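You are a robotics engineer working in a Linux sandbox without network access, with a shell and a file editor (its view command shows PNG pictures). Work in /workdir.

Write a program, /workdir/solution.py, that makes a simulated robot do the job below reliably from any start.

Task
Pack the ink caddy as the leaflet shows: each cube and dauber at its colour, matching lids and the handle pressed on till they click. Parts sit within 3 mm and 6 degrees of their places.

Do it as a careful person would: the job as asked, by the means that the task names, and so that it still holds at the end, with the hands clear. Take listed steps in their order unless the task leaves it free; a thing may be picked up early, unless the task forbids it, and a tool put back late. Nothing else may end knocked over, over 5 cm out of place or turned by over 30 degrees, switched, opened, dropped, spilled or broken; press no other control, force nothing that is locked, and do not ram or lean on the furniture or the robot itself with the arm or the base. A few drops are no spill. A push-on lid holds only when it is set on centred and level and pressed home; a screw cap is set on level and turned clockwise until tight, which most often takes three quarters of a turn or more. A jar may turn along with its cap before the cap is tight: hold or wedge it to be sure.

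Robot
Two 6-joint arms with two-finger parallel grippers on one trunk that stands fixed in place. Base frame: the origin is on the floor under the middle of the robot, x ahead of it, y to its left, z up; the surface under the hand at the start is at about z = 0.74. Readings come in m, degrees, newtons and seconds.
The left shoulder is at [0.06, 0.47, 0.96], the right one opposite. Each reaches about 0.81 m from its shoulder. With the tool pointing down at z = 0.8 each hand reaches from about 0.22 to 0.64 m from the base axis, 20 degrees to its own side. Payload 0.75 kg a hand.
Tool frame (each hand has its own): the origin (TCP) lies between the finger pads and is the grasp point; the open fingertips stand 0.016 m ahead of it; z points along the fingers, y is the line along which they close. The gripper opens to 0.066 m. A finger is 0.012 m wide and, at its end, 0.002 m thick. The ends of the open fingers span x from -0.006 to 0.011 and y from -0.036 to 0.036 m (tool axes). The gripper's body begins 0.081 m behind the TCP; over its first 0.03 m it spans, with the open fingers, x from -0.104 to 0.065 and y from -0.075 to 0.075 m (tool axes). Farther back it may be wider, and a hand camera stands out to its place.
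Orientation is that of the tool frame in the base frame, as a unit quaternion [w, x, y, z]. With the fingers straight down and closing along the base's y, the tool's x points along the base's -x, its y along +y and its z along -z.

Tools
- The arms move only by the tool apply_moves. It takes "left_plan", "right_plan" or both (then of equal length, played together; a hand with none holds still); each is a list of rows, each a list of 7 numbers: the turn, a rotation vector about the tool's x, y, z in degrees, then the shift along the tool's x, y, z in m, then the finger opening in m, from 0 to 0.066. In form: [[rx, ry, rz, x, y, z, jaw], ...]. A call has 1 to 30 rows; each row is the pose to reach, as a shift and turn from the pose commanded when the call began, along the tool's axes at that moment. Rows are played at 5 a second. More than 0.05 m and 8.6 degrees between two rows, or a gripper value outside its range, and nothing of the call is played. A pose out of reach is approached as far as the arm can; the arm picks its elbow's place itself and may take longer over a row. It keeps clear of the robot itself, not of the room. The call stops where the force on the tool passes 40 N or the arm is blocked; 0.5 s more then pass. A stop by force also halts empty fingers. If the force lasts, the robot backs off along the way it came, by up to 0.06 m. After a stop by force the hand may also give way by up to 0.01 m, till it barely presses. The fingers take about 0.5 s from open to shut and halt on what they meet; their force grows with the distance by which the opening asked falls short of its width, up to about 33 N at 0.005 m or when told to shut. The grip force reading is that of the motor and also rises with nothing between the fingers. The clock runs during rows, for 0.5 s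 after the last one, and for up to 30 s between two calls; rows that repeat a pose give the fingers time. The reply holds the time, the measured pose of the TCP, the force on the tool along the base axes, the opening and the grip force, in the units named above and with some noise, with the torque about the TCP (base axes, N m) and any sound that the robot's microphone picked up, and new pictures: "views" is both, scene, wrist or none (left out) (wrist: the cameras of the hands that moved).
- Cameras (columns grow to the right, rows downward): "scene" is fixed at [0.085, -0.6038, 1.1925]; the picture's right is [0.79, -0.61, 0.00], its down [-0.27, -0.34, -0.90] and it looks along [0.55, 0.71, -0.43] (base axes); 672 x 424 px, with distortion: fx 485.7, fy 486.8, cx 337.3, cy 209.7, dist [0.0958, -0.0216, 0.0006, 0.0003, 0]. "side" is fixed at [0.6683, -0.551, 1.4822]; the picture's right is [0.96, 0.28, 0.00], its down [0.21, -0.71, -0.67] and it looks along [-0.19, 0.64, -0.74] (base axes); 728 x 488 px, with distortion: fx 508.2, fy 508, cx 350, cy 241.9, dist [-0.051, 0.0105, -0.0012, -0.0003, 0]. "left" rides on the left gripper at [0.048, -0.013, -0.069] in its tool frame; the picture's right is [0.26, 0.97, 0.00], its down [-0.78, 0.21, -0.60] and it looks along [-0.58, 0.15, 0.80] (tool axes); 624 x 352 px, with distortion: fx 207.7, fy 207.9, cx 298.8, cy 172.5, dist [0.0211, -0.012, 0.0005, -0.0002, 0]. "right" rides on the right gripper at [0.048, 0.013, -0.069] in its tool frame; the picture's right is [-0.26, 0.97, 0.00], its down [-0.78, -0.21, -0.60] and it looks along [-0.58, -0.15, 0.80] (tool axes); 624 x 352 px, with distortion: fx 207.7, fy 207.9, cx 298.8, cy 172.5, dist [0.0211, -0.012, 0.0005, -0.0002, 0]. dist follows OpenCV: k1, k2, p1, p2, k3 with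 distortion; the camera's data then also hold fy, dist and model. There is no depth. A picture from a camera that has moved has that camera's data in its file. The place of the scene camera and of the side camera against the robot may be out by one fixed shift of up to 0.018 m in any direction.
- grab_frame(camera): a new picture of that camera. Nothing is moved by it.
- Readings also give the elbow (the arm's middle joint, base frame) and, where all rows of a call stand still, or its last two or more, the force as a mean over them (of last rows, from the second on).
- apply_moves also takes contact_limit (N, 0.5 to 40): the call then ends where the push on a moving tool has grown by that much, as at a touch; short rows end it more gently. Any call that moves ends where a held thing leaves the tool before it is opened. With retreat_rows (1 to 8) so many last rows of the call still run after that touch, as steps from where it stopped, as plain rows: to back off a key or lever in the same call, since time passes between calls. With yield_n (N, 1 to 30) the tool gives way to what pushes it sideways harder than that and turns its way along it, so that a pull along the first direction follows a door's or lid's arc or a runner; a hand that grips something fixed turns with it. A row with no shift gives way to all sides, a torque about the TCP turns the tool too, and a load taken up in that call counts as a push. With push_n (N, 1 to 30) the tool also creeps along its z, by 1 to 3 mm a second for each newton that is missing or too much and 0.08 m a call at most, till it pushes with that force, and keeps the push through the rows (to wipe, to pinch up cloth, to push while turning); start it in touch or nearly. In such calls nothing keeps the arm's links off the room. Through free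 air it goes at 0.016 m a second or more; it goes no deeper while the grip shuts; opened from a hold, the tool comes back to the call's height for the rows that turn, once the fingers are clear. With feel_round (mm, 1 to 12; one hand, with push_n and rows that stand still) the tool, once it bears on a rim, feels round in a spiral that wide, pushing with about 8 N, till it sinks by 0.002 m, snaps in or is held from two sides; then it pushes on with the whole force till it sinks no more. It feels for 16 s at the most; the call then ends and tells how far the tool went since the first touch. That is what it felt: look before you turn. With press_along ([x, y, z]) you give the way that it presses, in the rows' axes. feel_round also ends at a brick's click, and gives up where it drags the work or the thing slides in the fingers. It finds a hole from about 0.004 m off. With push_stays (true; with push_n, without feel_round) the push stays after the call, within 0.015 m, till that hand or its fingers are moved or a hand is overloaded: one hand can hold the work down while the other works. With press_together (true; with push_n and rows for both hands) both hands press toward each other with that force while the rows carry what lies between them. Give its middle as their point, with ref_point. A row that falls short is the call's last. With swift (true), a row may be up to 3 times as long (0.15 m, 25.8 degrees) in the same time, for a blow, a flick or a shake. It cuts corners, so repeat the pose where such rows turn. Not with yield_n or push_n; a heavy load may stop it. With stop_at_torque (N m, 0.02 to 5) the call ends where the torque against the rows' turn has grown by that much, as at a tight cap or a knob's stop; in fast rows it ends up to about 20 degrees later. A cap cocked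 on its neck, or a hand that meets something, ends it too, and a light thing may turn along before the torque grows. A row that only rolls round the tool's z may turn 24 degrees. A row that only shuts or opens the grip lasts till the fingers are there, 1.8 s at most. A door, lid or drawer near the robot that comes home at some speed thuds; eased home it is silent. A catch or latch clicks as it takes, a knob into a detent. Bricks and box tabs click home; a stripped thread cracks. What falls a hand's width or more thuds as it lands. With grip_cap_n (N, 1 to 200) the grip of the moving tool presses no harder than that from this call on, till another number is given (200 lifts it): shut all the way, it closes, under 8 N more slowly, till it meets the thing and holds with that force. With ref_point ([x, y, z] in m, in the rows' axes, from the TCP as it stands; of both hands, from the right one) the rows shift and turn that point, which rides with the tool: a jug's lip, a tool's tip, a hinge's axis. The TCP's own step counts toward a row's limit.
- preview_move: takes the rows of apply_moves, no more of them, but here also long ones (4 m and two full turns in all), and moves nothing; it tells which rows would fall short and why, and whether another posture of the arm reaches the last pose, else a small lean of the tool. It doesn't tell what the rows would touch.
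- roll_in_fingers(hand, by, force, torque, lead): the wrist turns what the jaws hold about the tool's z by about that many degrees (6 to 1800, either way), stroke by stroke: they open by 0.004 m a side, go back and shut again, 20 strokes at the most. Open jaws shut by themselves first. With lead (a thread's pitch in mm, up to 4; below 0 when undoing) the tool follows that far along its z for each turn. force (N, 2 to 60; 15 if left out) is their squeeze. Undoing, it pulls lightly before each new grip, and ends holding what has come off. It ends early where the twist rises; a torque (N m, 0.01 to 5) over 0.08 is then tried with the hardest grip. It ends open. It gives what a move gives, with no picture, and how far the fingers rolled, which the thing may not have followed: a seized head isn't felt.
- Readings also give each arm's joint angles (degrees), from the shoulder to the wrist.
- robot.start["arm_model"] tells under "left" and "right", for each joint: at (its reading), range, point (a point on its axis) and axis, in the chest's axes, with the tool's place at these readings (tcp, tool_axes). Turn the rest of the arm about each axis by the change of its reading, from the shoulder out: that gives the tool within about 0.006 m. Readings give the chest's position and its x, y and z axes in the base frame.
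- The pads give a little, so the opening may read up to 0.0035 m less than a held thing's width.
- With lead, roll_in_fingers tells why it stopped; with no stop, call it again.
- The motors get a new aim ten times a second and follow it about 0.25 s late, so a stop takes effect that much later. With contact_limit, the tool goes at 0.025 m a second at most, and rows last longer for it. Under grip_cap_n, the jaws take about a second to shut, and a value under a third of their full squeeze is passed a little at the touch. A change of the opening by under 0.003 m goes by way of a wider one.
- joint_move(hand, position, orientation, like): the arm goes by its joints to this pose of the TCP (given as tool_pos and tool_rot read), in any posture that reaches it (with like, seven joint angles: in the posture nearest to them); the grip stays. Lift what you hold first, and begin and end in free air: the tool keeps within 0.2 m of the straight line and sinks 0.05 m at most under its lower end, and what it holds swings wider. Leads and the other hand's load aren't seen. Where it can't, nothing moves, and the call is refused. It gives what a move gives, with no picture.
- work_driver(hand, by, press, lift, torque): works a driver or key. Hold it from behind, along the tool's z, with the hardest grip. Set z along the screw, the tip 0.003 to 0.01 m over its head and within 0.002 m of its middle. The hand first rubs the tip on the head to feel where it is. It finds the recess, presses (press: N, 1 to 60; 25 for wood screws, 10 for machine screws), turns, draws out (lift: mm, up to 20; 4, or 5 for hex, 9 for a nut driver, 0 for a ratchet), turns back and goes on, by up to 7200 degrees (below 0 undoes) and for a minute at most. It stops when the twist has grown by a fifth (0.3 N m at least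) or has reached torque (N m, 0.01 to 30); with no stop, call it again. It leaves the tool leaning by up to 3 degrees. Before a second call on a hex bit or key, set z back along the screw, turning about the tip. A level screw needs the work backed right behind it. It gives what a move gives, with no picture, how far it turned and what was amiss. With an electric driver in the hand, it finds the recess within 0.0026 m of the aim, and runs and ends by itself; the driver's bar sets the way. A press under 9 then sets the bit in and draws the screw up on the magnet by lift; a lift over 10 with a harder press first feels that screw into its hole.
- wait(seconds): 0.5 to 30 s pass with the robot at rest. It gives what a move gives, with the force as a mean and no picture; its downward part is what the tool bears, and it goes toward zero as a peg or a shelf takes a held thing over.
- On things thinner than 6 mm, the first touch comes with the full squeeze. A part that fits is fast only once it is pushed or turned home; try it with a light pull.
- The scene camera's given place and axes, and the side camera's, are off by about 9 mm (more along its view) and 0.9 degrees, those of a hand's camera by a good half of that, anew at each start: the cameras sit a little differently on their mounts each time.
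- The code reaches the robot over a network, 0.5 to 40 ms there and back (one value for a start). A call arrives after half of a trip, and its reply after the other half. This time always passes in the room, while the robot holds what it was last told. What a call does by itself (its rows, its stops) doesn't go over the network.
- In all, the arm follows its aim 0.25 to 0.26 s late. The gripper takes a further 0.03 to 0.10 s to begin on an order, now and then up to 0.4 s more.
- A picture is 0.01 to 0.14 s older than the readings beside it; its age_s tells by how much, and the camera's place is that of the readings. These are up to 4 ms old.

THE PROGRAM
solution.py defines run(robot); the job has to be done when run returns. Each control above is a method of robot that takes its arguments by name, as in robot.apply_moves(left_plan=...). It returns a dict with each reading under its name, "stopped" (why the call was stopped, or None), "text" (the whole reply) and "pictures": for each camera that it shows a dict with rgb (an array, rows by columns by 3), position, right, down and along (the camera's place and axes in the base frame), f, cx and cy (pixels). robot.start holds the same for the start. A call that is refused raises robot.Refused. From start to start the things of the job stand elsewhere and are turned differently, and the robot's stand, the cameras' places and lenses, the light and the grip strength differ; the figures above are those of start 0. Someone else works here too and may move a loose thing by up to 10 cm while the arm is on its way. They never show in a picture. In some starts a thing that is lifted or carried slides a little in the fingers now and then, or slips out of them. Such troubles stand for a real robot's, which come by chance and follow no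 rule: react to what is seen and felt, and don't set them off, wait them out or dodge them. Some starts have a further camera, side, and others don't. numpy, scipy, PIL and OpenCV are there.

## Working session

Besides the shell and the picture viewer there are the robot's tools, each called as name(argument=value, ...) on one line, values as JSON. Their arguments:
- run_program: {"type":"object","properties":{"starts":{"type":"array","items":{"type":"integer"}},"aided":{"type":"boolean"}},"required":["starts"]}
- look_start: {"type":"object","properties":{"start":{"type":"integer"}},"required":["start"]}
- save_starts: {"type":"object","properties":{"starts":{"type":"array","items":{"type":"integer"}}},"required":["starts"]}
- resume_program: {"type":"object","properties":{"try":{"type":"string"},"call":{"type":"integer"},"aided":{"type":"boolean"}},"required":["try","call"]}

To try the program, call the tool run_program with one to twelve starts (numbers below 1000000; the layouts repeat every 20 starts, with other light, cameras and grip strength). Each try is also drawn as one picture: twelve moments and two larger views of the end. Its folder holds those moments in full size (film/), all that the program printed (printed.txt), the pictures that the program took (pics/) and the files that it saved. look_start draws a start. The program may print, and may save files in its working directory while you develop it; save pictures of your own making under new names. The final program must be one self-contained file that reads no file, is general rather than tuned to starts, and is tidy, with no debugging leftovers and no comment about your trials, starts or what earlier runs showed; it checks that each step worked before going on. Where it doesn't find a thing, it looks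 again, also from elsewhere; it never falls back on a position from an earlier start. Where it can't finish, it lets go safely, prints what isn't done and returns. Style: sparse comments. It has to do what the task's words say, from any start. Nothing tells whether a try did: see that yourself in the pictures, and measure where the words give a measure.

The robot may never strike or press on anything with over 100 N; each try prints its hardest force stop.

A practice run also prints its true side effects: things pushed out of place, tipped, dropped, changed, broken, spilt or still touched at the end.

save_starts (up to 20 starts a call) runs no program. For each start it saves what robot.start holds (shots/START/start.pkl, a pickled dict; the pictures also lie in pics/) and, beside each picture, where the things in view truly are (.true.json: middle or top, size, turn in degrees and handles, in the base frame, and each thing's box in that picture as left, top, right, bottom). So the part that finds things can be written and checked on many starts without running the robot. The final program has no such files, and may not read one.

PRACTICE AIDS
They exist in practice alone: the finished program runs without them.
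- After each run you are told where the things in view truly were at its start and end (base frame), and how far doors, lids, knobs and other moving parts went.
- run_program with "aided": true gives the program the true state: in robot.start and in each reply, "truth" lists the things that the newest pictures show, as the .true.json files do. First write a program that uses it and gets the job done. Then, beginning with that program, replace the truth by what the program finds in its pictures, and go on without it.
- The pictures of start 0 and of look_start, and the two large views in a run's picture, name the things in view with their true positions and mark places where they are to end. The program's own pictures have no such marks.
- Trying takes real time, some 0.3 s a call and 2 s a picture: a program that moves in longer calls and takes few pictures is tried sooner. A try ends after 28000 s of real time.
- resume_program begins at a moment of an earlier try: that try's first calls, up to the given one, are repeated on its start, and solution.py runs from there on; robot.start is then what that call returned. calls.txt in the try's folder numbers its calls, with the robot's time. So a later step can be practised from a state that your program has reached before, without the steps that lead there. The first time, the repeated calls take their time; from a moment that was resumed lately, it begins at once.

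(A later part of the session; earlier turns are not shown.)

View /workdir/v/a.png

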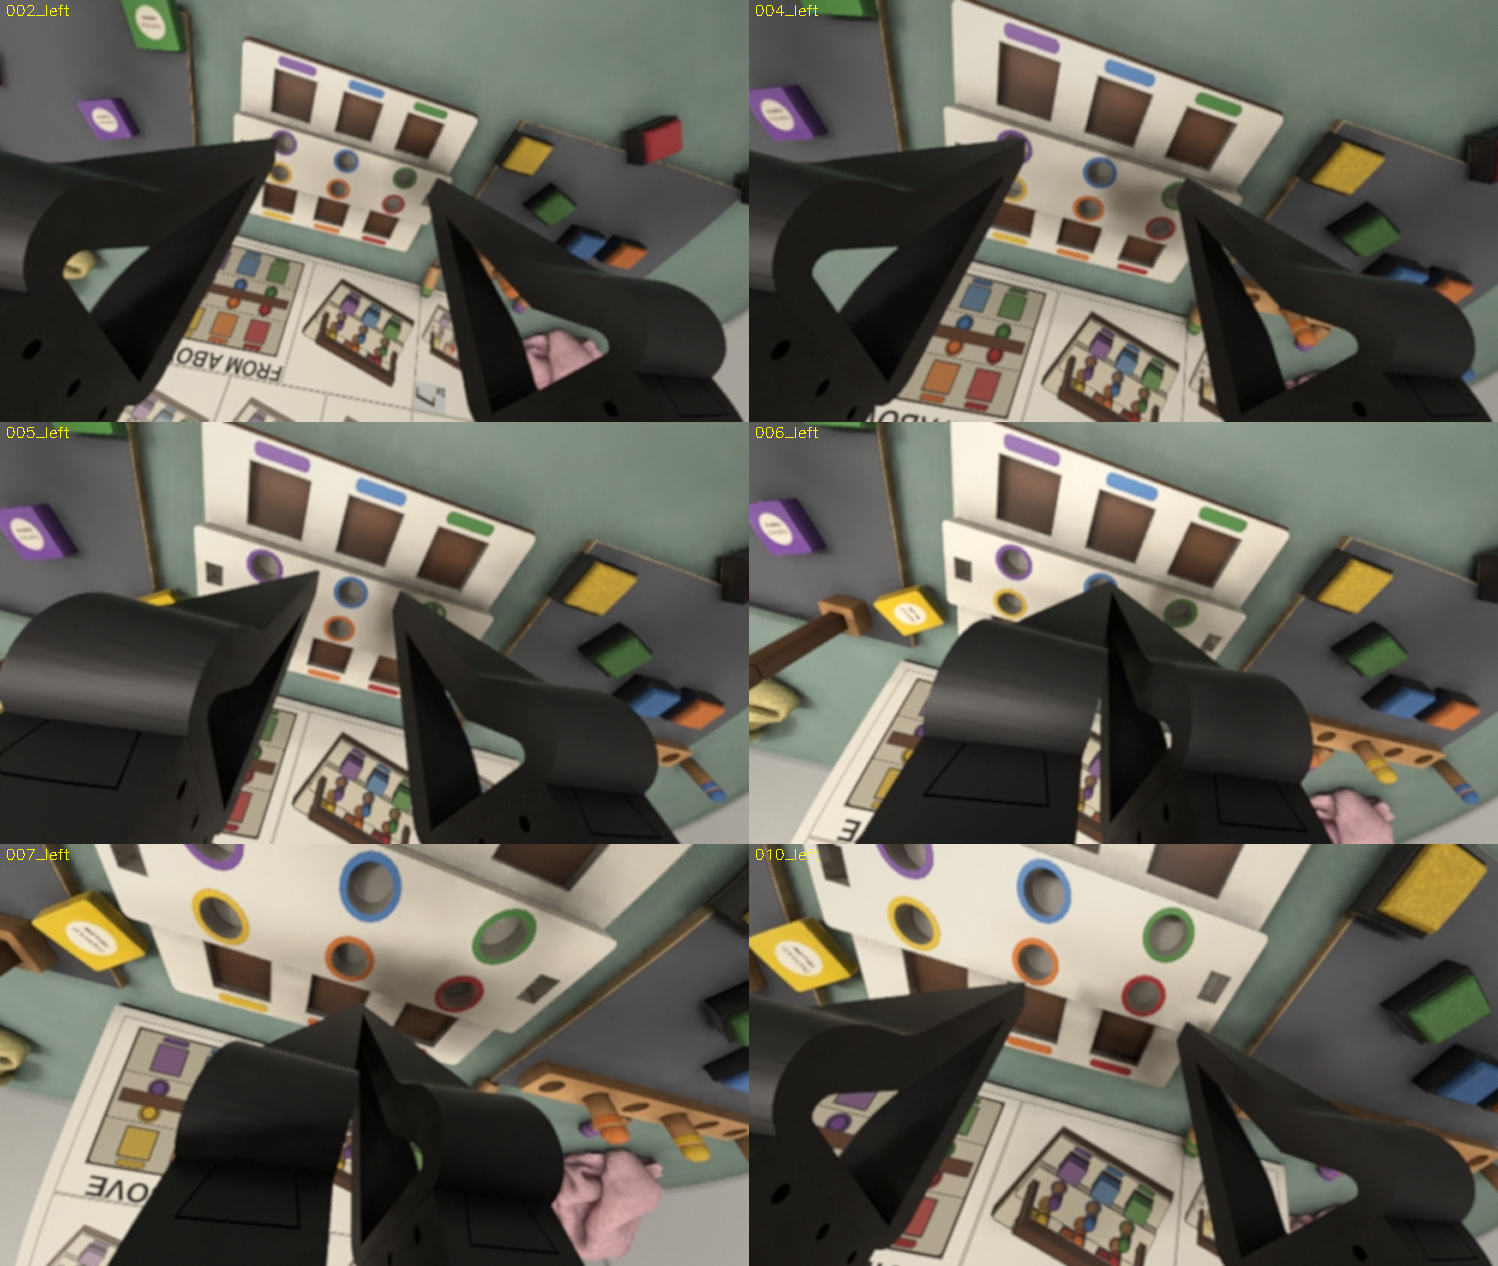

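View /workdir/v/b.png

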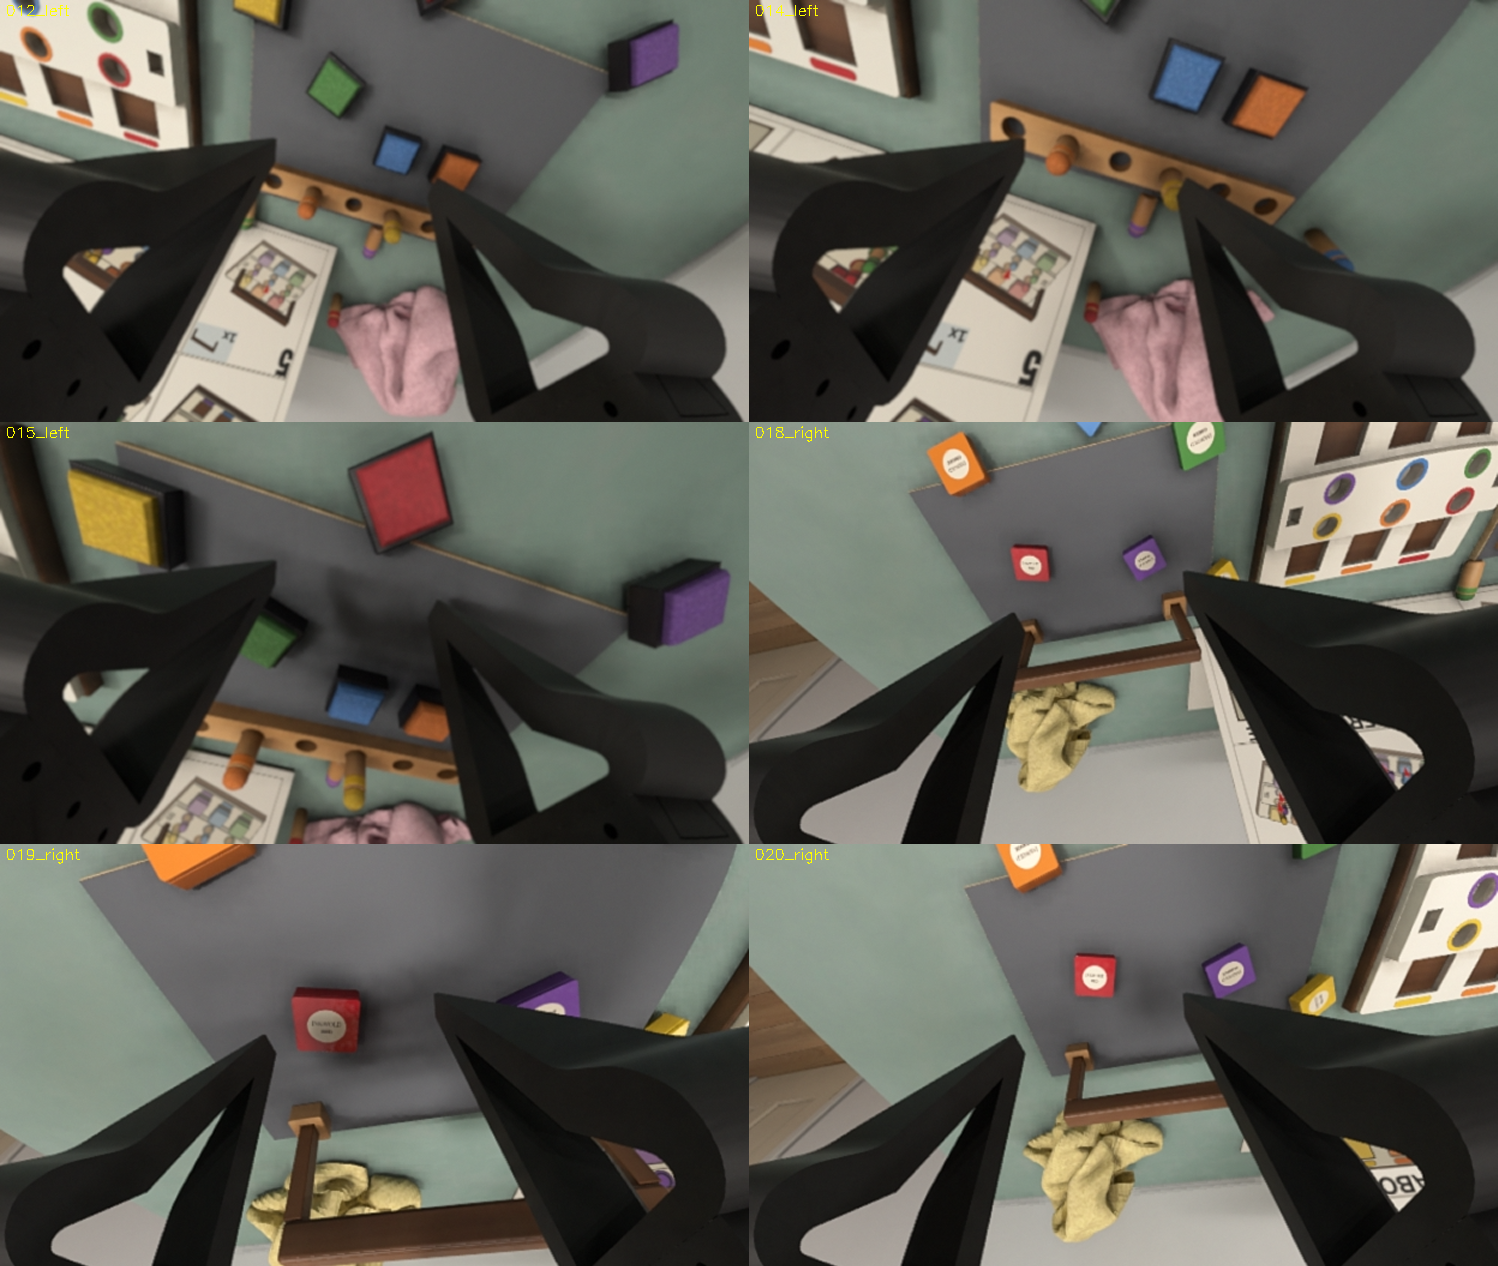

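```bash
cd /workdir; cat > t1.py <<'E'
import pickle,numpy as np
from scipy.spatial.transform import Rotation as Rot
np.set_printoptions(precision=4,suppress=True,linewidth=150)
def q2R(q): return Rot.from_quat([q[1],q[2],q[3],q[0]]).as_matrix()
def fk(m,q):
    R=np.eye(3); t=np.zeros(3)
    for j in (0,1,3,4,5,6):
        a=np.array(m['axis'][j]); a/=np.linalg.norm(a); p=np.array(m['point'][j])
        Rj=Rot.from_rotvec(a*np.radians(q[j]-m['at'][j])).as_matrix()
        t=t+R@(p-Rj@p); R=R@Rj
    return R@np.array(m['tcp'])+t+[0,0,.96], R@np.array(m['tool_axes']).T
d=pickle.load(open('shots/0/start.pkl','rb'))
log=pickle.load(open('runs/002_start0/log.pkl','rb'))
for r in log[::2]:
    for h in('left','right'):
        p,R=fk(d['arm_model'][h],r[h+'_joint angles'])
        print(h,(p-r[h+'_tool_pos'])*1000,Rot.from_matrix(R@q2R(r[h+'_tool_rot']).T).as_rotvec(degrees=True).round(2))
for s in (0,1,5,9):
  d=pickle.load(open(f'shots/{s}/start.pkl','rb'))
  for h in('left','right'):
    m=d['arm_model'][h]
    R=np.eye(3); t=np.zeros(3); out=[]
    for j in (0,1,3,4,5,6):
        a=np.array(m['axis'][j]); a/=np.linalg.norm(a); p=np.array(m['point'][j])
        out.append(((R@p+t).round(4).tolist(),(R@a).round(3).tolist()))
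        Rj=Rot.from_rotvec(a*np.radians(0-m['at'][j])).as_matrix()
        t=t+R@(p-Rj@p); R=R@Rj
    print(s,h,out,R@np.array(m['tcp'])+t,(R@np.array(m['tool_axes']).T).round(3).tolist())
  for h in('left','right'):
    c=d['pictures'][h]; R=q2R(d[h+'_tool_rot']); print(R.T@(c['position']-d[h+'_tool_pos']),R.T@c['right'],R.T@c['down'],R.T@c['along'],c['f'],c['cx'],c['cy'],c['dist'])
E
python3 t1.py
```

```text
left [-0.0865  0.117  -0.1284] [0.09 0.18 0.06]
right [0.0655 0.2951 0.3108] [ 0.08 -0.04  0.02]
left [-0.5383 -0.5113 -0.1774] [ 0.   -0.02 -0.06]
right [-0.3211 -0.1262 -0.2983] [0.03 0.04 0.03]
left [ 0.0708  0.0305 -0.5185] [ 0.11  0.08 -0.09]
right [-0.2453  0.0597  0.1875] [-0.03 -0.04  0.03]
left [-0.0308 -0.1567 -0.6798] [-0.04 -0.01 -0.04]
right [-0.0453  0.1597  0.0875] [-0.03  0.07  0.03]
left [-0.5019  0.127  -0.5751] [ 0.13  0.04 -0.06]
right [-0.1987  0.1693 -0.0287] [ 0.02 -0.01  0.03]
left [ 0.0547 -0.061   0.1597] [ 0.02 -0.02  0.02]
right [-0.0987  0.3693 -0.1287] [-0.09 -0.01  0.03]
left [ 0.1001 -0.0487 -0.022 ] [-0.01 -0.05  0.04]
right [ 0.2733 -0.1498  0.0567] [-0.04  0.01 -0.07]
left [-0.1725 -0.0966 -0.2517] [ 0.02  0.   -0.06]
right [-0.3902 -0.4802 -0.0241] [-0.02  0.07 -0.18]
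0 left [([0.06, 0.47, -0.048], [0.0, 0.0, -1.0]), ([0.06, 0.47, 0.0], [0.0, 1.0, 0.0]), ([0.1196, 0.47, 0.3], [0.0, 1.0, 0.0]), ([0.1197, 0.47, 0.5], [-0.0, 0.0, -1.0]), ([0.1197, 0.47, 0.6], [0.0, 1.0, -0.0]), ([0.1197, 0.47, 0.7047], [-0.0, 0.0, -1.0])] [0.1196 0.47   0.7997] [[1.0, 0.001, -0.001], [-0.001, 1.0, -0.0], [0.001, 0.0, 1.0]]
0 right [([0.06, -0.47, -0.0481], [0.0, 0.0, 1.0]), ([0.06, -0.47, -0.0], [0.0, 1.0, 0.0]), ([0.1196, -0.47, 0.3], [0.0, 1.0, 0.0]), ([0.1195, -0.47, 0.5], [-0.0, 0.0, 1.0]), ([0.1195, -0.47, 0.6], [0.0, 1.0, -0.0]), ([0.1195, -0.47, 0.7047], [-0.0, 0.0, 1.0])] [ 0.1194 -0.47    0.7997] [[1.0, -0.001, -0.001], [0.001, 1.0, 0.0], [0.001, -0.0, 1.0]]
[ 0.0485 -0.0122 -0.0708] [ 0.2575  0.9662 -0.0027] [-0.777   0.2054 -0.5951] [-0.5744  0.1555  0.8037] 207.7 298.8 172.5 [ 0.0211 -0.012   0.0005 -0.0002  0.    ]
[ 0.048   0.0123 -0.0692] [-0.2554  0.9669 -0.0011] [-0.7768 -0.2059 -0.5951] [-0.5757 -0.1512  0.8036] 207.7 298.8 172.5 [ 0.0211 -0.012   0.0005 -0.0002  0.    ]
1 left [([0.06, 0.47, -0.048], [0.0, 0.0, -1.0]), ([0.06, 0.47, 0.0], [-0.0, 1.0, 0.0]), ([0.1196, 0.47, 0.3], [-0.0, 1.0, -0.0]), ([0.1196, 0.47, 0.4999], [0.0, 0.0, -1.0]), ([0.1196, 0.47, 0.6], [-0.0, 1.0, -0.0]), ([0.1196, 0.47, 0.7047], [-0.0, -0.0, -1.0])] [0.1196 0.47   0.7997] [[1.0, 0.001, -0.001], [-0.001, 1.0, 0.0], [0.001, -0.0, 1.0]]
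1 right [([0.06, -0.47, -0.0481], [0.0, 0.0, 1.0]), ([0.06, -0.47, 0.0], [-0.0, 1.0, 0.0]), ([0.1196, -0.47, 0.3001], [-0.0, 1.0, -0.0]), ([0.1196, -0.47, 0.5], [-0.0, -0.0, 1.0]), ([0.1196, -0.47, 0.6], [-0.0, 1.0, 0.0]), ([0.1196, -0.4701, 0.7047], [-0.0, -0.0, 1.0])] [ 0.1195 -0.47    0.7997] [[1.0, -0.001, -0.001], [0.001, 1.0, -0.0], [0.001, 0.0, 1.0]]
[ 0.0469 -0.0136 -0.0707] [0.2555 0.9668 0.0005] [-0.7766  0.2057 -0.5954] [-0.5757  0.1518  0.8034] 207.7 298.8 172.5 [ 0.0211 -0.012   0.0005 -0.0002  0.    ]
[ 0.0472  0.0127 -0.0693] [-0.2556  0.9668  0.0007] [-0.7758 -0.2047 -0.5968] [-0.5768 -0.1531  0.8024] 207.7 298.8 172.5 [ 0.0211 -0.012   0.0005 -0.0002  0.    ]
5 left [([0.06, 0.47, -0.048], [0.0, 0.0, -1.0]), ([0.06, 0.47, 0.0], [0.0, 1.0, 0.0]), ([0.1196, 0.47, 0.3], [0.0, 1.0, -0.0]), ([0.1196, 0.47, 0.5], [-0.0, 0.0, -1.0]), ([0.1196, 0.47, 0.6], [0.0, 1.0, -0.0]), ([0.1197, 0.4701, 0.7047], [-0.0, -0.0, -1.0])] [0.1197 0.47   0.7997] [[1.0, 0.001, -0.001], [-0.001, 1.0, 0.0], [0.001, -0.0, 1.0]]
5 right [([0.06, -0.47, -0.0481], [0.0, 0.0, 1.0]), ([0.06, -0.47, 0.0], [0.0, 1.0, 0.0]), ([0.1195, -0.47, 0.3], [0.0, 1.0, -0.0]), ([0.1196, -0.4699, 0.5], [-0.0, 0.0, 1.0]), ([0.1196, -0.47, 0.6], [-0.0, 1.0, -0.0]), ([0.1196, -0.47, 0.7047], [0.0, 0.0, 1.0])] [ 0.1196 -0.47    0.7997] [[1.0, -0.001, -0.001], [0.001, 1.0, 0.0], [0.001, 0.0, 1.0]]
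[ 0.0474 -0.0115 -0.0707] [ 0.2556  0.9668 -0.0022] [-0.7768  0.2041 -0.5957] [-0.5755  0.154   0.8032] 207.7 298.8 172.5 [ 0.0211 -0.012   0.0005 -0.0002  0.    ]
[ 0.0478  0.0129 -0.0693] [-0.2566  0.9665 -0.0004] [-0.7758 -0.2062 -0.5964] [-0.5765 -0.1527  0.8027] 207.7 298.8 172.5 [ 0.0211 -0.012   0.0005 -0.0002  0.    ]
9 left [([0.06, 0.47, -0.048], [0.0, 0.0, -1.0]), ([0.06, 0.47, 0.0], [0.0, 1.0, 0.0]), ([0.1196, 0.47, 0.3], [0.0, 1.0, -0.0]), ([0.1196, 0.4701, 0.5], [0.0, -0.0, -1.0]), ([0.1195, 0.47, 0.6], [-0.0, 1.0, -0.0]), ([0.1196, 0.47, 0.7048], [0.0, 0.0, -1.0])] [0.1195 0.47   0.7998] [[1.0, 0.001, -0.001], [-0.001, 1.0, -0.0], [0.001, 0.0, 1.0]]
9 right [([0.06, -0.47, -0.0481], [0.0, 0.0, 1.0]), ([0.06, -0.47, 0.0], [0.0, 1.0, 0.0]), ([0.1196, -0.47, 0.3], [0.0, 1.0, 0.0]), ([0.1196, -0.47, 0.5], [0.0, 0.0, 1.0]), ([0.1196, -0.47, 0.6], [0.0, 1.0, 0.0]), ([0.1196, -0.47, 0.7047], [0.0, 0.0, 1.0])] [ 0.1196 -0.47    0.7997] [[1.0, -0.001, -0.001], [0.001, 1.0, 0.0], [0.001, -0.0, 1.0]]
[ 0.0475 -0.0118 -0.0704] [0.2564 0.9666 0.0011] [-0.7767  0.2068 -0.5948] [-0.5751  0.1517  0.8038] 207.7 298.8 172.5 [ 0.0211 -0.012   0.0005 -0.0002  0.    ]
[ 0.0478  0.0127 -0.0693] [-0.2553  0.9668  0.0023] [-0.7763 -0.2034 -0.5966] [-0.5764 -0.1541  0.8026] 207.7 298.8 172.5 [ 0.0211 -0.012   0.0005 -0.0002  0.    ]
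```

```bash
cd /workdir; mkdir -p dev; cat > dev/kin.py <<'E'
import numpy as np
from scipy.spatial.transform import Rotation as Rot
SHOULDER={'left':np.array([0.06,0.47,0.96]),'right':np.array([0.06,-0.47,0.96])}
SIGN={'left':-1.0,'right':1.0}
UPPER,BEND,FORE,HAND=np.hypot(0.0596,0.3),np.arctan2(0.0596,0.3),0.3,0.1997
def q2R(q): return Rot.from_quat([q[1],q[2],q[3],q[0]]).as_matrix()
def R2q(R):
    x,y,z,w=Rot.from_matrix(R).as_quat(); return [float(v) for v in (w,x,y,z)]
DOWN=np.diag([-1.,1,-1])
def rz(a): c,s=np.cos(a),np.sin(a); return np.array([[c,-s,0],[s,c,0],[0,0,1.]])
def ry(a): c,s=np.cos(a),np.sin(a); return np.array([[c,0,s],[0,1.,0],[-s,0,c]])
def rx(a): c,s=np.cos(a),np.sin(a); return np.array([[1.,0,0],[0,c,-s],[0,s,c]])
rad=np.radians; deg=np.degrees
def fk(h,q):
    s=SIGN[h]; A=rz(s*q[0]); F=A@ry(q[1]+q[2])
    R=F@rz(s*q[3])@ry(q[4])@rz(s*q[5])
    return SHOULDER[h]+A@ry(q[1]+BEND)[:,2]*UPPER+F[:,2]*FORE+R[:,2]*HAND,R
def ik(h,p,R,near=None):
    s=SIGN[h]; w=p-R[:,2]*HAND-SHOULDER[h]; d=np.linalg.norm(w)
    c=(d*d-UPPER**2-FORE**2)/(2*UPPER*FORE)
    if abs(c)>1: return None
    e=np.arccos(c); a=np.arctan2(w[1],w[0])
    q1=np.arctan2(np.hypot(w[0],w[1]),w[2])-np.arctan2(FORE*np.sin(e),UPPER+FORE*c)-BEND
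    q2=e+BEND; M=(rz(a)@ry(q1+q2)).T@R
    q=np.array([s*a,q1,q2,s*np.arctan2(M[1,2],M[0,2]),np.arccos(np.clip(M[2,2],-1,1)),s*np.arctan2(M[2,1],-M[2,0])])
    return q
def joints(r,h): return rad(np.array(r[h+'_joint angles'])[[0,1,3,4,5,6]])
def pose(r,h): return np.array(r[h+'_tool_pos']),q2R(r[h+'_tool_rot'])
E
cat dev/kin.py > solution.py; cat >> solution.py <<'E'
import pickle
np.set_printoptions(precision=2,suppress=True,linewidth=150)
def run(robot):
    log=[]; C={}
    def jm(h,p,R):
        r=robot.joint_move(hand=h,position=[float(x) for x in p],orientation=R2q(R)); C[h]=(np.array(p),R)
        print('jm',r['t'],r[h+'_tool_pos'],deg(ik(h,p,R)-ik(h,*pose(r,h))),r[h+'_contact_force']); return r
    def go(h,p,R,jaw=0.066,views='none',hold=1,**k):
        p0,R0=C[h]
        d=R0.T@(np.array(p)-p0); w=Rot.from_matrix(R0.T@R).as_rotvec(degrees=True)
        n=int(max(np.linalg.norm(d)/0.03,np.linalg.norm(w)/7))+1
        rows=[[*(w*k/n),*(d*k/n),jaw] for k in range(1,n+1)]
        rows+= [rows[-1]]*hold
        r=robot.apply_moves(**{h+'_plan':[[float(x) for x in q] for q in rows]},views=views,**k); C[h]=(np.array(p),R)
        log.append((h,p,R,r)); return r
    h='right'
    p=np.array([0.45,-0.25,0.92]); jm(h,p,DOWN); q0=ik(h,p,DOWN)
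    print(robot.preview_move(right_plan=[[0,0,0,0,0,0.01,0.06]])['text'])
    print(robot.preview_move(right_plan=[[0,0,0,-0.3,0,0.01,0.06]])['text'])
    for a in [3,2.5,2,1.5,1,.5,0,-.5,-1,-1.5,-2,-3,-3.2,-3.4,-3.6,0,3,0]:
        q=q0+rad(a); r=go(h,*fk(h,q))
        print(a,r['t'],deg(ik(h,*pose(r,h))-q0),deg(joints(r,h)-q0),r[h+'_contact_force'])
    for w in (0.5,2,10):
        r=robot.wait(seconds=w); print('w',r['t'],deg(ik(h,*pose(r,h))-q0),r[h+'_contact_force'])
    rng=np.random.default_rng(0)
    for h,sy in(('right',-1),('left',1)):
        if h=='left': go('right',[0.3,-0.4,0.95],DOWN); jm(h,np.array([0.4,0.2,0.95]),DOWN)
        for i in range(30):
            while True:
                p=np.array([rng.uniform(.3,.6),sy*rng.uniform(0.0,.35),rng.uniform(.9,.96)]); R=rz(rng.uniform(-1,1))@DOWN@ry(rng.uniform(-.5,.1))
                q=ik(h,p,R)
                if q is not None and q[2]>rad(25): break
            go(h,p,R)
            sg=rng.choice([-1,1],6); q=q+sg*rad(3)*[1,.7,1,1,1,1]; r=go(h,*fk(h,q))
            print(h,deg(q).round(0),sg,deg(q-ik(h,*pose(r,h))),r['stopped'])
    pickle.dump(log,open('log.pkl','wb'))
E
```

```text
(no output)
```

run_program(starts=[0])

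```text
start 0: the program ran to its end; ended at 237 s after 146 calls; force stops 0; side effects: none; picture: runs/003_start0/film.png
truly, at the start (base frame, m): weighted ink caddy middle [0.518, 0.055, 0.756], turned -90.0 degrees; red ink cube middle [0.41, 0.31, 0.755], turned 129.0 degrees; red dauber middle [0.763, 0.341, 0.764], turned -71.0 degrees; orange ink cube middle [0.523, 0.382, 0.759], turned -88.0 degrees; orange dauber middle [0.59, 0.271, 0.773], turned -88.0 degrees; yellow ink cube middle [0.454, 0.207, 0.759], turned -1.0 degrees; yellow dauber middle [0.588, 0.351, 0.773], turned -88.0 degrees; green ink cube middle [0.493, 0.267, 0.759], turned -20.0 degrees; green dauber middle [0.643, 0.206, 0.753], turned 134.0 degrees; blue ink cube middle [0.524, 0.33, 0.759], turned -88.0 degrees; blue dauber middle [0.604, 0.504, 0.764], turned 123.0 degrees; purple ink cube middle [0.408, 0.457, 0.756], turned 43.0 degrees; purple dauber middle [0.639, 0.35, 0.748], turned -84.0 degrees; red lid middle [0.515, -0.271, 0.754], turned 75.0 degrees; orange lid middle [0.428, -0.295, 0.752], turned -80.0 degrees; yellow lid middle [0.578, -0.083, 0.752], turned -153.0 degrees
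truly, at the end (base frame, m): weighted ink caddy middle [0.518, 0.055, 0.756], turned -90.0 degrees; red ink cube middle [0.41, 0.31, 0.755], turned 129.0 degrees; red dauber middle [0.763, 0.341, 0.764], turned -71.0 degrees; orange ink cube middle [0.523, 0.382, 0.759], turned -88.0 degrees; orange dauber middle [0.59, 0.271, 0.773], turned -88.0 degrees; yellow ink cube middle [0.454, 0.207, 0.759], turned -1.0 degrees; yellow dauber middle [0.588, 0.351, 0.773], turned -88.0 degrees; green ink cube middle [0.493, 0.267, 0.759], turned -20.0 degrees; green dauber middle [0.643, 0.206, 0.753], turned 134.0 degrees; blue ink cube middle [0.524, 0.33, 0.759], turned -88.0 degrees; blue dauber middle [0.604, 0.504, 0.764], turned 123.0 degrees; purple ink cube middle [0.408, 0.457, 0.756], turned 43.0 degrees; purple dauber middle [0.639, 0.35, 0.748], turned -84.0 degrees; red lid middle [0.515, -0.271, 0.754], turned 75.0 degrees; orange lid middle [0.428, -0.295, 0.752], turned -80.0 degrees; yellow lid middle [0.578, -0.083, 0.752], turned -153.0 degrees
.] [-1 -1 -1  1  1  1] [-0.14 -2.35 -1.47  0.15  0.63  0.34] None
left [ 39.  47.  32. -20.  99.  94.] [ 1 -1 -1 -1  1  1] [ 0.12 -2.52  0.06 -0.17 -0.33  0.1 ] None
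left [ 46.  17.  98. -18.  57.  82.] [ 1 -1  1  1 -1  1] [ 0.15 -2.28  0.26 -0.01 -0.34  0.12] None
left [ 31.   9. 112. -14.  48.  58.] [ 1 -1  1  1 -1 -1] [-0.09 -2.   -0.18  0.42  0.13 -0.66] None
left [ 33.  -6. 132. -24.  30.  54.] [ 1 -1  1  1 -1  1] [ 0.28 -1.76  0.27 -0.18 -0.44  0.55] None
left [41. 46. 49.  4. 89. -9.] [-1  1  1  1  1  1] [-0.22 -0.22 -0.16  0.37  0.42  0.18] None
left [57. 28. 74.  1. 78. 44.] [ 1  1 -1 -1 -1  1] [ 0.18 -0.32 -0.87 -0.14 -0.34  0.14] None
left [ 56.  27.  67. -14.  78.  62.] [ 1 -1 -1 -1  1 -1] [ 0.1  -2.3  -1.52 -0.12  0.62 -0.48] None
left [41. 36. 56. -3. 79.  2.] [-1 -1  1 -1  1  1] [-0.05 -2.38 -0.68 -0.19  0.73  0.26] None
left [30. 20. 93. -5. 54.  9.] [ 1 -1  1 -1 -1 -1] [ 0.21 -2.29  0.05 -0.15 -0.2  -0.22] None
left [30. 17. 91.  0. 73. 69.] [ 1  1 -1  1  1  1] [ 0.17 -0.21 -0.96  0.09  0.36  0.32] None
left [ 43.  -2. 119.  -8.  48.  35.] [ 1 -1 -1  1  1 -1] [ 0.19 -1.57 -0.7   0.01 -0.14  0.07] None
left [53. 14. 91.  3. 79. 32.] [-1 -1  1  1  1  1] [-0.17 -2.23  0.35  0.21 -0.1   0.21] None
left [13. 27. 76.  3. 73. 74.] [-1  1 -1  1 -1  1] [-0.18 -0.27 -1.    0.26 -0.17  0.45] None
left [ 46.  22.  98. -22.  61.  95.] [-1  1  1  1 -1  1] [-0.21 -0.01 -0.09  0.03 -0.1   0.24] None
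left [ 36.  25.  71. -11.  71.  41.] [ 1 -1 -1 -1  1  1] [ 0.16 -2.24 -1.1  -0.17  0.36  0.42] None
left [29. 33. 76.  1. 50.  8.] [-1  1  1  1 -1  1] [-0.16 -0.42  0.28  0.13 -0.56  0.07] None
left [ 47.  18.  92. -13.  76. 102.] [ 1 -1  1  1  1  1] [ 0.08 -2.32  0.21  0.07  0.37  0.2 ] None
left [ 64.  24.  75. -11.  80.  99.] [ 1 -1 -1 -1  1  1] [ 0.19 -2.53 -0.91 -0.29  0.26  0.18] None
left [ 41.  50.  42. -14.  78.  56.] [-1 -1  1  1  1  1] [-0.18 -2.56  0.55  0.05 -0.12  0.43] None
left [50. 31. 79. -8. 70. 36.] [ 1  1  1 -1  1  1] [ 0.1  -0.81  0.01  0.04  0.38 -0.09] None
left [ 31.  30.  74. -10.  69.  53.] [-1 -1  1 -1 -1  1] [-0.07 -2.28  0.4  -0.16 -0.52  0.49] None
left [27. 31. 64.  6. 86. 34.] [-1 -1 -1  1  1 -1] [-0.28 -2.61 -0.69  0.33  0.04 -0.4 ] None
left [  9.  28.  78.  12.  69. -43.] [-1 -1  1  1  1  1] [-0.21 -2.54  0.1   0.24  0.29  0.28] None
left [ 33.  -2. 121. -15.  55.  71.] [ 1 -1  1 -1 -1  1] [-0.03 -1.95  0.42  0.1  -0.38 -0.23] None
left [58. 40. 55. -5. 90. 89.] [-1 -1  1  1  1 -1] [-0.11 -2.25 -0.28  0.11  0.12 -0.02] None
```

```bash
cd /workdir; cat $(ls -d runs/* | tail -1)/printed.txt | cut -c1-260 | head -60
```

```text
jm 1.6 [0.4474, -0.2503, 0.9012] [-0.14 -2.42  0.01  0.02 -0.11 -0.37] [7.5, 3.3, -0.4]
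every row is in reach
right hand would fall short: row 1 (row 1: the arm is stretched; short by 0.148 m and 0.0 degrees; no clear posture reaches the last pose from here)
3 2.8 [2.81 3.41 2.51 2.93 3.19 2.7 ] [2.77 3.44 2.54 2.9  3.12 2.67] [0.3, 0.4, 1.9]
2.5 3.7 [2.78 3.35 2.74 2.42 2.65 2.83] [2.67 3.44 2.64 2.5  2.72 2.67] [0.9, 1.8, 1.2]
2 4.6 [2.19 3.43 2.65 1.92 2.25 2.54] [2.17 3.44 2.64 2.   2.22 2.37] [-2.9, -0.4, -1.1]
1.5 5.5 [1.51 3.43 2.18 1.7  1.73 1.47] [1.47 3.44 2.14 1.8  1.72 1.37] [-1.2, -0.7, -2.1]
1 6.5 [1.13 3.44 1.42 1.17 1.7  1.41] [1.07 3.44 1.44 1.2  1.62 1.27] [-0.1, 0.4, -2.8]
0.5 7.4 [0.71 2.94 1.13 0.38 0.89 0.57] [0.67 3.04 1.04 0.4  0.92 0.57] [1.2, 0.9, -3.8]
0 8.3 [0.15 2.54 0.42 0.08 0.42 0.23] [0.07 2.64 0.34 0.1  0.52 0.17] [0.2, 1.4, -3.0]
-0.5 9.3 [-0.35  1.9   0.09 -0.46 -0.18 -0.3 ] [-0.33  1.94  0.04 -0.5  -0.08 -0.33] [0.5, 0.1, -4.0]
-1 10.2 [-0.85  1.39 -0.44 -0.91 -0.61 -0.99] [-0.83  1.44 -0.46 -0.9  -0.58 -1.03] [2.7, 2.2, -2.1]
-1.5 11.1 [-1.31  0.92 -0.95 -1.56 -1.   -1.13] [-1.33  0.84 -0.86 -1.5  -0.98 -1.23] [1.3, 0.8, -3.0]
-2 12.1 [-1.81  0.39 -1.48 -2.   -1.54 -1.95] [-1.83  0.44 -1.56 -1.9  -1.38 -1.93] [0.4, 1.1, -3.2]
-3 13.0 [-2.8  -0.52 -2.66 -2.94 -2.35 -2.55] [-2.83 -0.46 -2.66 -2.8  -2.28 -2.63] [-0.1, -0.3, -2.2]
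-3.2 13.9 [-3.05 -0.83 -2.73 -3.18 -2.76 -2.95] [-3.13 -0.86 -2.76 -3.1  -2.78 -3.03] [1.3, 1.3, -2.7]
-3.4 14.8 [-3.17 -0.91 -2.91 -3.48 -2.86 -3.09] [-3.13 -0.86 -2.96 -3.5  -2.78 -3.03] [-0.2, 0.3, -3.7]
-3.6 15.8 [-3.42 -1.25 -3.   -3.57 -3.17 -3.09] [-3.43 -1.26 -2.96 -3.6  -3.18 -3.23] [0.0, 0.7, -3.1]
0 17.1 [-0.11  0.14 -0.08 -0.18 -0.36  0.06] [-0.13  0.24 -0.26 -0.2  -0.18 -0.03] [0.0, 0.2, 1.7]
3 18.3 [2.78 3.38 2.78 2.97 2.8  2.64] [2.77 3.34 2.74 3.1  2.82 2.47] [0.7, 0.5, 1.7]
0 19.4 [ 0.21  2.64  0.35 -0.13  0.51  0.25] [0.17 2.64 0.34 0.   0.52 0.27] [1.2, 0.4, -2.1]
w 20.4 [ 0.19  2.57  0.36 -0.08  0.42  0.22] [0.7, 1.1, -1.5]
w 22.9 [ 0.13  2.54  0.21 -0.04  0.43  0.26] [1.1, 1.3, -2.4]
w 33.5 [ 0.06  2.12  0.21 -0.02  0.19  0.3 ] [2.5, 2.0, -2.2]
right [ 44.  54.  41.   2.  94. 100.] [1 1 1 1 1 1] [ 0.15 -0.32 -0.04  0.19  0.34  0.39] None
right [22. 14. 93.  4. 77. 73.] [ 1 -1  1  1  1 -1] [ 0.26 -2.21 -0.09  0.19  0.38 -0.17] None
right [ 33.  31.  70. -20.  59.  58.] [-1 -1 -1  1  1  1] [-0.2  -2.62 -0.37  0.22 -0.09  0.15] None
right [ 41.  38.  59.   5.  86. -20.] [ 1  1  1  1  1 -1] [ 0.14 -0.08 -0.2   0.22  0.46 -0.18] None
right [ 47.   3. 112. -10.  63.  69.] [ 1  1 -1  1  1 -1] [ 0.13  0.14 -0.84 -0.02  0.31 -0.24] None
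right [ 43.  38.  59. -17.  79.  70.] [-1  1 -1 -1  1  1] [-0.08 -0.14 -1.02 -0.39  0.47  0.04] None
right [ 30.  -5. 118.  -2.  71.  59.] [-1 -1  1 -1  1 -1] [-0.18 -1.99  0.37 -0.17  0.36 -0.16] None
right [ 37.  14. 101. -19.  68.  95.] [ 1 -1  1 -1  1  1] [ 0.39 -2.1   0.03 -0.43  0.31  0.51] None
right [ 36.   4. 117.  10.  48. -19.] [ 1 -1  1  1  1  1] [ 0.18 -1.91  0.16  0.21  0.1   0.39] None
right [ 19.  10. 109.  -1.  57.  29.] [-1  1  1  1 -1 -1] [-0.07 -0.06  0.    0.02 -0.2  -0.1 ] None
right [29. 34. 72.  3. 67.  3.] [-1  1  1  1  1  1] [-0.13 -0.44  0.45 -0.06 -0.09  0.31] None
right [ 29. -11. 127.  19.  41. -29.] [-1  1 -1  1  1  1] [-0.24 -0.02 -0.71  0.38  0.12  0.05] None
right [ 20. -14. 128.   7.  52. -13.] [-1 -1  1  1 -1  1] [-0.22 -1.72  0.28  0.3  -0.56  0.24] None
right [ 42.   5. 114.  12.  36. -19.] [ 1  1 -1  1  1 -1] [ 0.08 -0.14 -0.62  0.24  0.03 -0.43] None
right [ 45.  -2. 125. -13.  53.  66.] [ 1  1 -1  1  1 -1] [ 0.2  -0.09 -0.44 -0.12  0.02  0.02] None
right [ 40.   5. 121. -19.  61.  95.] [1 1 1 1 1 1] [ 0.12  0.05 -0.03  0.32  0.36  0.11] None
right [45. 39. 64. -4. 72.  9.] [ 1  1  1 -1 -1  1] [ 0.24 -0.38  0.26 -0.17 -0.31  0.37] None
right [25. 22. 88.  4. 76. 29.] [ 1 -1  1  1  1 -1] [ 0.09 -2.54  0.3   0.4   0.03 -0.34] None
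right [31.  7. 95. -2. 70. 74.] [-1 -1 -1 -1 -1 -1] [-0.25 -2.33 -0.49 -0.03 -0.37 -0.25] None
right [ 28.   7. 112. -14.  51.  59.] [ 1  1  1  1 -1  1] [ 0.07 -0.25  0.36 -0.07 -0.57  0.5 ] None
right [ 16.   9. 106.   4.  68.  58.] [-1  1 -1  1  1  1] [-0.25 -0.35 -0.41  0.23 -0.06  0.23] None
right [ 26.  35.  62. -18.  73.  60.] [-1  1 -1  1  1 -1] [-0.08 -0.06 -1.32 -0.06  0.75 -0.28] None
right [ 29.   1. 123.  -7.  38.  20.] [ 1  1  1  1 -1 -1] [ 0.13 -0.21  0.28  0.17 -0.43 -0.1 ] None
right [47. 31. 83. -8. 54. 33.] [1 1 1 1 1 1] [ 0.03 -0.42  0.28  0.3  -0.08  0.15] None
right [ 59.   8. 103. -13.  68.  96.] [ 1 -1  1  1 -1 -1] [ 0.1  -2.06  0.07  0.33 -0.13 -0.38] None
right [ 27.  12. 100.  -2.  68. -27.] [ 1  1 -1 -1  1 -1] [ 0.   -0.21 -0.66 -0.01  0.26 -0.55] None
right [ 39. -12. 130. -25.  43.  59.] [-1  1 -1 -1 -1  1] [-0.06 -0.16 -0.44 -0.41 -0.61  0.46] None
right [38. 23. 79. -6. 81. 87.] [-1 -1  1  1  1 -1] [-0.07 -2.45  0.17 -0.03  0.35  0.13] None
right [ 28.  27.  80.  10.  52. -32.] [ 1  1 -1 -1  1 -1] [ 0.1  -0.47 -0.31  0.13 -0.23 -0.42] None
right [ 44.  -6. 127.  -6.  44.   5.] [ 1  1  1 -1 -1 -1] [ 0.14 -0.12  0.11  0.02 -0.2  -0.44] None
jm 140.4 [0.3952, 0.2029, 0.9451] [-0.08  0.03 -1.03 -0.03 -0.15 -0.07] [-5.4, 5.0, -2.3]
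left [ 41.  15. 106. -23.  34.  49.] [-1  1 -1  1 -1 -1] [-0.33 -0.05 -0.79  0.25 -0.77 -0.43] None
left [ 24.  25.  82. -10.  70.  73.] [-1  1  1  1 -1  1] [-0.25 -0.32  0.27  0.31 -0.3   0.11] None
left [22. 25. 74. -1. 77. 65.] [ 1 -1 -1  1  1  1] [ 0.19 -2.32 -0.83  0.01  0.07  0.24] None
left [ 59.  12. 100. -11.  58.  58.] [ 1 -1 -1  1  1 -1] [ 0.08 -2.1  -0.9   0.15  0.05 -0.4 ] None
left [24. 45. 35. -5. 95. 75.] [-1 -1 -1  1  1  1] [-0.14 -2.35 -1.47  0.15  0.63  0.34] None
```

```bash
cd /workdir; cat >> dev/kin.py <<'E'
def jac(h,q):
    s=SIGN[h]; A=rz(s*q[0]); F=A@ry(q[1]+q[2]); G=F@rz(s*q[3]); p,R=fk(h,q)
    el=SHOULDER[h]+A@ry(q[1]+BEND)[:,2]*UPPER; w=p-R[:,2]*HAND
    ax=np.array([s*A[:,2],A[:,1],A[:,1],s*F[:,2],G[:,1],s*R[:,2]]); at=np.array([SHOULDER[h],SHOULDER[h],el,w,w,w])
    return np.vstack([np.cross(ax,p-at).T,ax.T])
E
cat > t2.py <<'E'
import sys; sys.path.insert(0,'dev')
from kin import *
import pickle
np.set_printoptions(precision=3,suppress=True,linewidth=150)
log=pickle.load(open('runs/003_start0/log.pkl','rb'))
for H in('right','left'):
  D=[];T=[];Q=[];S=[];prev=None
  for h,p,R,r in log:
    if h!=H: continue
    q=ik(h,*pose(r,h)); c=ik(h,p,R); J=jac(h,q)
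    F=np.r_[r[h+'_mean force'],r[h+'_torque']]
    if prev is not None:
        D.append(c-q);T.append(-J.T@F);Q.append(q);S.append(np.sign(q-prev)*(abs(q-prev)>rad(.3)))
    prev=q
  D,T,Q,S=map(np.array,(D,T,Q,S))
  for j in range(6):
    X=np.c_[D[:,j],np.sin(Q[:,1]+BEND),np.sin(Q[:,1]+Q[:,2]),np.sin(Q[:,1]+Q[:,2]+Q[:,4]),np.ones(len(D))]
    k=np.linalg.lstsq(X,T[:,j],rcond=None)[0]
    m=S[:,j]!=0
    X2=np.c_[S[:,j],X[:,1:]][m]; k2=np.linalg.lstsq(X2,deg(D[m,j]),rcond=None)[0]
    print(H,j,'tau',k,(T[:,j]-X@k).std().round(3),'| lag',k2,(deg(D[m,j])-X2@k2).std().round(3))
E
python3 t2.py
```

```text
Traceback (most recent call last):
  File "/workdir/t2.py", line 11, in <module>
    F=np.r_[r[h+'_mean force'],r[h+'_torque']]
            ~^^^^^^^^^^^^^^^^^
KeyError: 'right_mean force'
```

```bash
cd /workdir; sed -i "s/r\[h+'_mean force'\]/r.get(h+'_mean force',r[h+'_contact_force'])/" t2.py; python3 t2.py
```

```text
right 0 tau [30.631  0.221 -0.293  0.232  0.136] 0.326 | lag [ 0.165 -0.023 -0.236 -0.076  0.216] 0.096
right 1 tau [20.216  0.074 -4.867 -0.678  4.548] 0.688 | lag [ 0.921 -0.454 -0.841  0.628 -0.214] 0.391
right 2 tau [169.39   -1.434   0.058  -2.189   1.217] 0.861 | lag [ 0.346 -0.014  0.181 -0.166 -0.386] 0.269
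right 3 tau [10.126  0.086 -0.965  0.029  0.806] 0.127 | lag [ 0.144  0.183 -0.851  0.025  0.726] 0.172
right 4 tau [-18.501  -1.962  -0.875  -3.12    1.817] 0.895 | lag [ 0.244 -0.148 -0.471 -0.404  0.461] 0.223
right 5 tau [ 2.711 -0.009  0.014  0.001 -0.012] 0.025 | lag [ 0.238 -0.01  -0.317 -0.236  0.324] 0.206
left 0 tau [28.21  -0.166  3.028  0.433 -2.801] 0.335 | lag [ 0.151  0.021  0.2    0.118 -0.221] 0.08
left 1 tau [  0.094   2.807 -14.981  -0.188  12.041] 0.901 | lag [ 1.048 -0.81  -1.346 -0.04   0.548] 0.236
left 2 tau [182.462  -0.093  -4.414  -1.112   5.476] 1.126 | lag [ 0.472  0.361 -2.253 -0.15   1.517] 0.293
left 3 tau [ 6.991  0.308 -2.359 -0.375  2.083] 0.135 | lag [ 0.166 -0.248  0.986 -0.274 -0.774] 0.165
left 4 tau [-28.391   2.098 -19.497  -3.497  17.455] 1.356 | lag [ 0.199 -0.171  1.082 -0.407 -0.873] 0.249
left 5 tau [ 1.8   -0.01   0.059 -0.012 -0.044] 0.024 | lag [ 0.229  0.158 -0.21   0.292  0.101] 0.204
```

```bash
cd /workdir; cat > t2.py <<'E'
import sys; sys.path.insert(0,'dev')
from kin import *
import pickle
np.set_printoptions(precision=2,suppress=True,linewidth=170)
log=pickle.load(open('runs/003_start0/log.pkl','rb'))
for h,p,R,r in log[:18:2]+log[19:50:2]:
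    q=ik(h,*pose(r,h)); c=ik(h,p,R); J=jac(h,q)
    F=np.r_[r[h+'_contact_force'],r[h+'_torque']]
    print(deg(q[1:3]).round(),deg(c-q),-J.T@F,F)
E
python3 t2.py
```

```text
[25. 90.] [ 0.19 -0.41  0.49  0.07 -0.19  0.3 ] [-0.1   1.01  0.79  0.01  0.21  0.03] [ 0.3   0.4   1.9   0.05 -0.18  0.03]
[25. 91.] [-0.19 -1.43 -0.65  0.08 -0.25 -0.54] [-0.49 -0.84 -1.3  -0.27 -0.67 -0.03] [-2.9  -0.4  -1.1  -0.04  0.17 -0.03]
[25. 89.] [-0.13 -2.44 -0.42 -0.17 -0.7  -0.41] [-0.11 -1.32 -0.79 -0.09 -0.04 -0.06] [-0.1   0.4  -2.8  -0.06  0.11 -0.06]
[24. 88.] [-0.15 -2.54 -0.42 -0.08 -0.42 -0.23] [-0.48 -1.28 -0.53 -0.28  0.2  -0.01] [ 0.2   1.4  -3.    0.06  0.04 -0.01]
[23. 87.] [-0.15 -2.39 -0.56 -0.09 -0.39 -0.01] [-0.27 -0.95  0.28 -0.16  0.52 -0.03] [ 2.7   2.2  -2.1  -0.06  0.16 -0.03]
[22. 86.] [-0.19 -2.39 -0.52  0.   -0.46 -0.05] [-0.36 -1.57 -0.81 -0.21  0.02 -0.01] [ 0.4   1.1  -3.2  -0.02  0.13 -0.01]
[20. 85.] [-0.15 -2.37 -0.47 -0.02 -0.44 -0.25] [-0.27 -1.35 -0.46 -0.17  0.18 -0.02] [ 1.3   1.3  -2.7  -0.02  0.11 -0.02]
[20. 85.] [-0.18 -2.35 -0.6  -0.03 -0.43 -0.51] [-0.28 -1.57 -1.   -0.19 -0.12 -0.02] [ 0.    0.7  -3.1  -0.01  0.11 -0.02]
[25. 91.] [ 0.22 -0.38  0.22  0.03  0.2   0.36] [-0.05  1.    0.91  0.05  0.33  0.04] [ 0.7   0.5   1.7   0.06 -0.22  0.04]
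[54. 41.] [ 0.15 -0.32 -0.04  0.19  0.34  0.39] [ 0.16  1.16  0.87  0.08  0.36 -0.01] [ 1.1   0.7   1.6   0.08 -0.14 -0.01]
[16. 93.] [ 0.26 -2.21 -0.09  0.19  0.38 -0.17] [ 0.18 -0.35  1.8  -0.    1.56 -0.07] [ 6.6   2.6  -1.6   0.02 -0.11 -0.07]
[34. 70.] [-0.2  -2.62 -0.37  0.22 -0.09  0.15] [-0.02 -1.45 -1.   -0.12 -0.11  0.02] [-0.6  -0.4  -2.8   0.06 -0.16  0.07]
[38. 59.] [ 0.14 -0.08 -0.2   0.22  0.46 -0.18] [0.02 0.94 0.48 0.   0.06 0.  ] [-0.4  -0.4   1.5   0.11 -0.15 -0.01]
[  3. 113.] [ 0.13  0.14 -0.84 -0.02  0.31 -0.24] [ 0.43 -0.8  -2.36  0.04 -1.02  0.01] [-3.4  -4.8  -2.2   0.1  -0.13  0.03]
[38. 60.] [-0.08 -0.14 -1.02 -0.39  0.47  0.04] [ 0.95 -0.44 -1.61  0.08 -1.21  0.01] [-4.   -5.3  -0.6   0.11 -0.04  0.04]
[ -3. 118.] [-0.18 -1.99  0.37 -0.17  0.36 -0.16] [-0.17 -0.12  1.91 -0.21  1.52 -0.08] [ 5.2   3.9  -1.6   0.14 -0.15 -0.08]
[ 16. 101.] [ 0.39 -2.1   0.03 -0.43  0.31  0.51] [-0.1  -0.19  2.11  0.24  1.67  0.01] [ 6.6   3.6  -2.    0.16 -0.09  0.06]
[  6. 116.] [ 0.18 -1.91  0.16  0.21  0.1   0.39] [ 0.54 -0.1   1.91  0.12  1.36 -0.01] [ 5.7   3.   -1.7   0.03 -0.15 -0.04]
[ 10. 109.] [-0.07 -0.06  0.    0.02 -0.2  -0.1 ] [-0.14  0.94  1.04 -0.05  0.13 -0.01] [ 1.2   0.8   2.7  -0.07  0.17 -0.01]
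[34. 72.] [-0.13 -0.44  0.45 -0.06 -0.09  0.31] [0.09 1.   0.81 0.03 0.32 0.06] [ 0.7   0.1   1.5   0.09 -0.13  0.05]
[-11. 127.] [-0.24 -0.02 -0.71  0.38  0.12  0.05] [-0.49 -0.3  -1.79  0.04 -0.85  0.01] [-4.7  -1.6  -1.2   0.04 -0.15 -0.04]
[-12. 128.] [-0.22 -1.72  0.28  0.3  -0.56  0.24] [ 0.06  0.07  1.89 -0.01  1.02  0.04] [ 5.6   2.    0.4  -0.07  0.14  0.05]
[  6. 115.] [ 0.08 -0.14 -0.62  0.24  0.03 -0.43] [ 0.13 -0.28 -2.04  0.14 -0.98 -0.02] [-4.2  -4.5  -0.4   0.07 -0.12 -0.05]
[ -2. 125.] [ 0.2  -0.09 -0.44 -0.12  0.02  0.02] [ 0.05 -0.44 -2.05 -0.15 -0.92  0.01] [-4.1  -3.6  -0.9   0.11 -0.11  0.04]
[  5. 121.] [ 0.12  0.05 -0.03  0.32  0.36  0.11] [ 0.11  0.7   0.3   0.17 -0.04  0.04] [-0.3  -0.9   1.9   0.13 -0.11  0.09]
```

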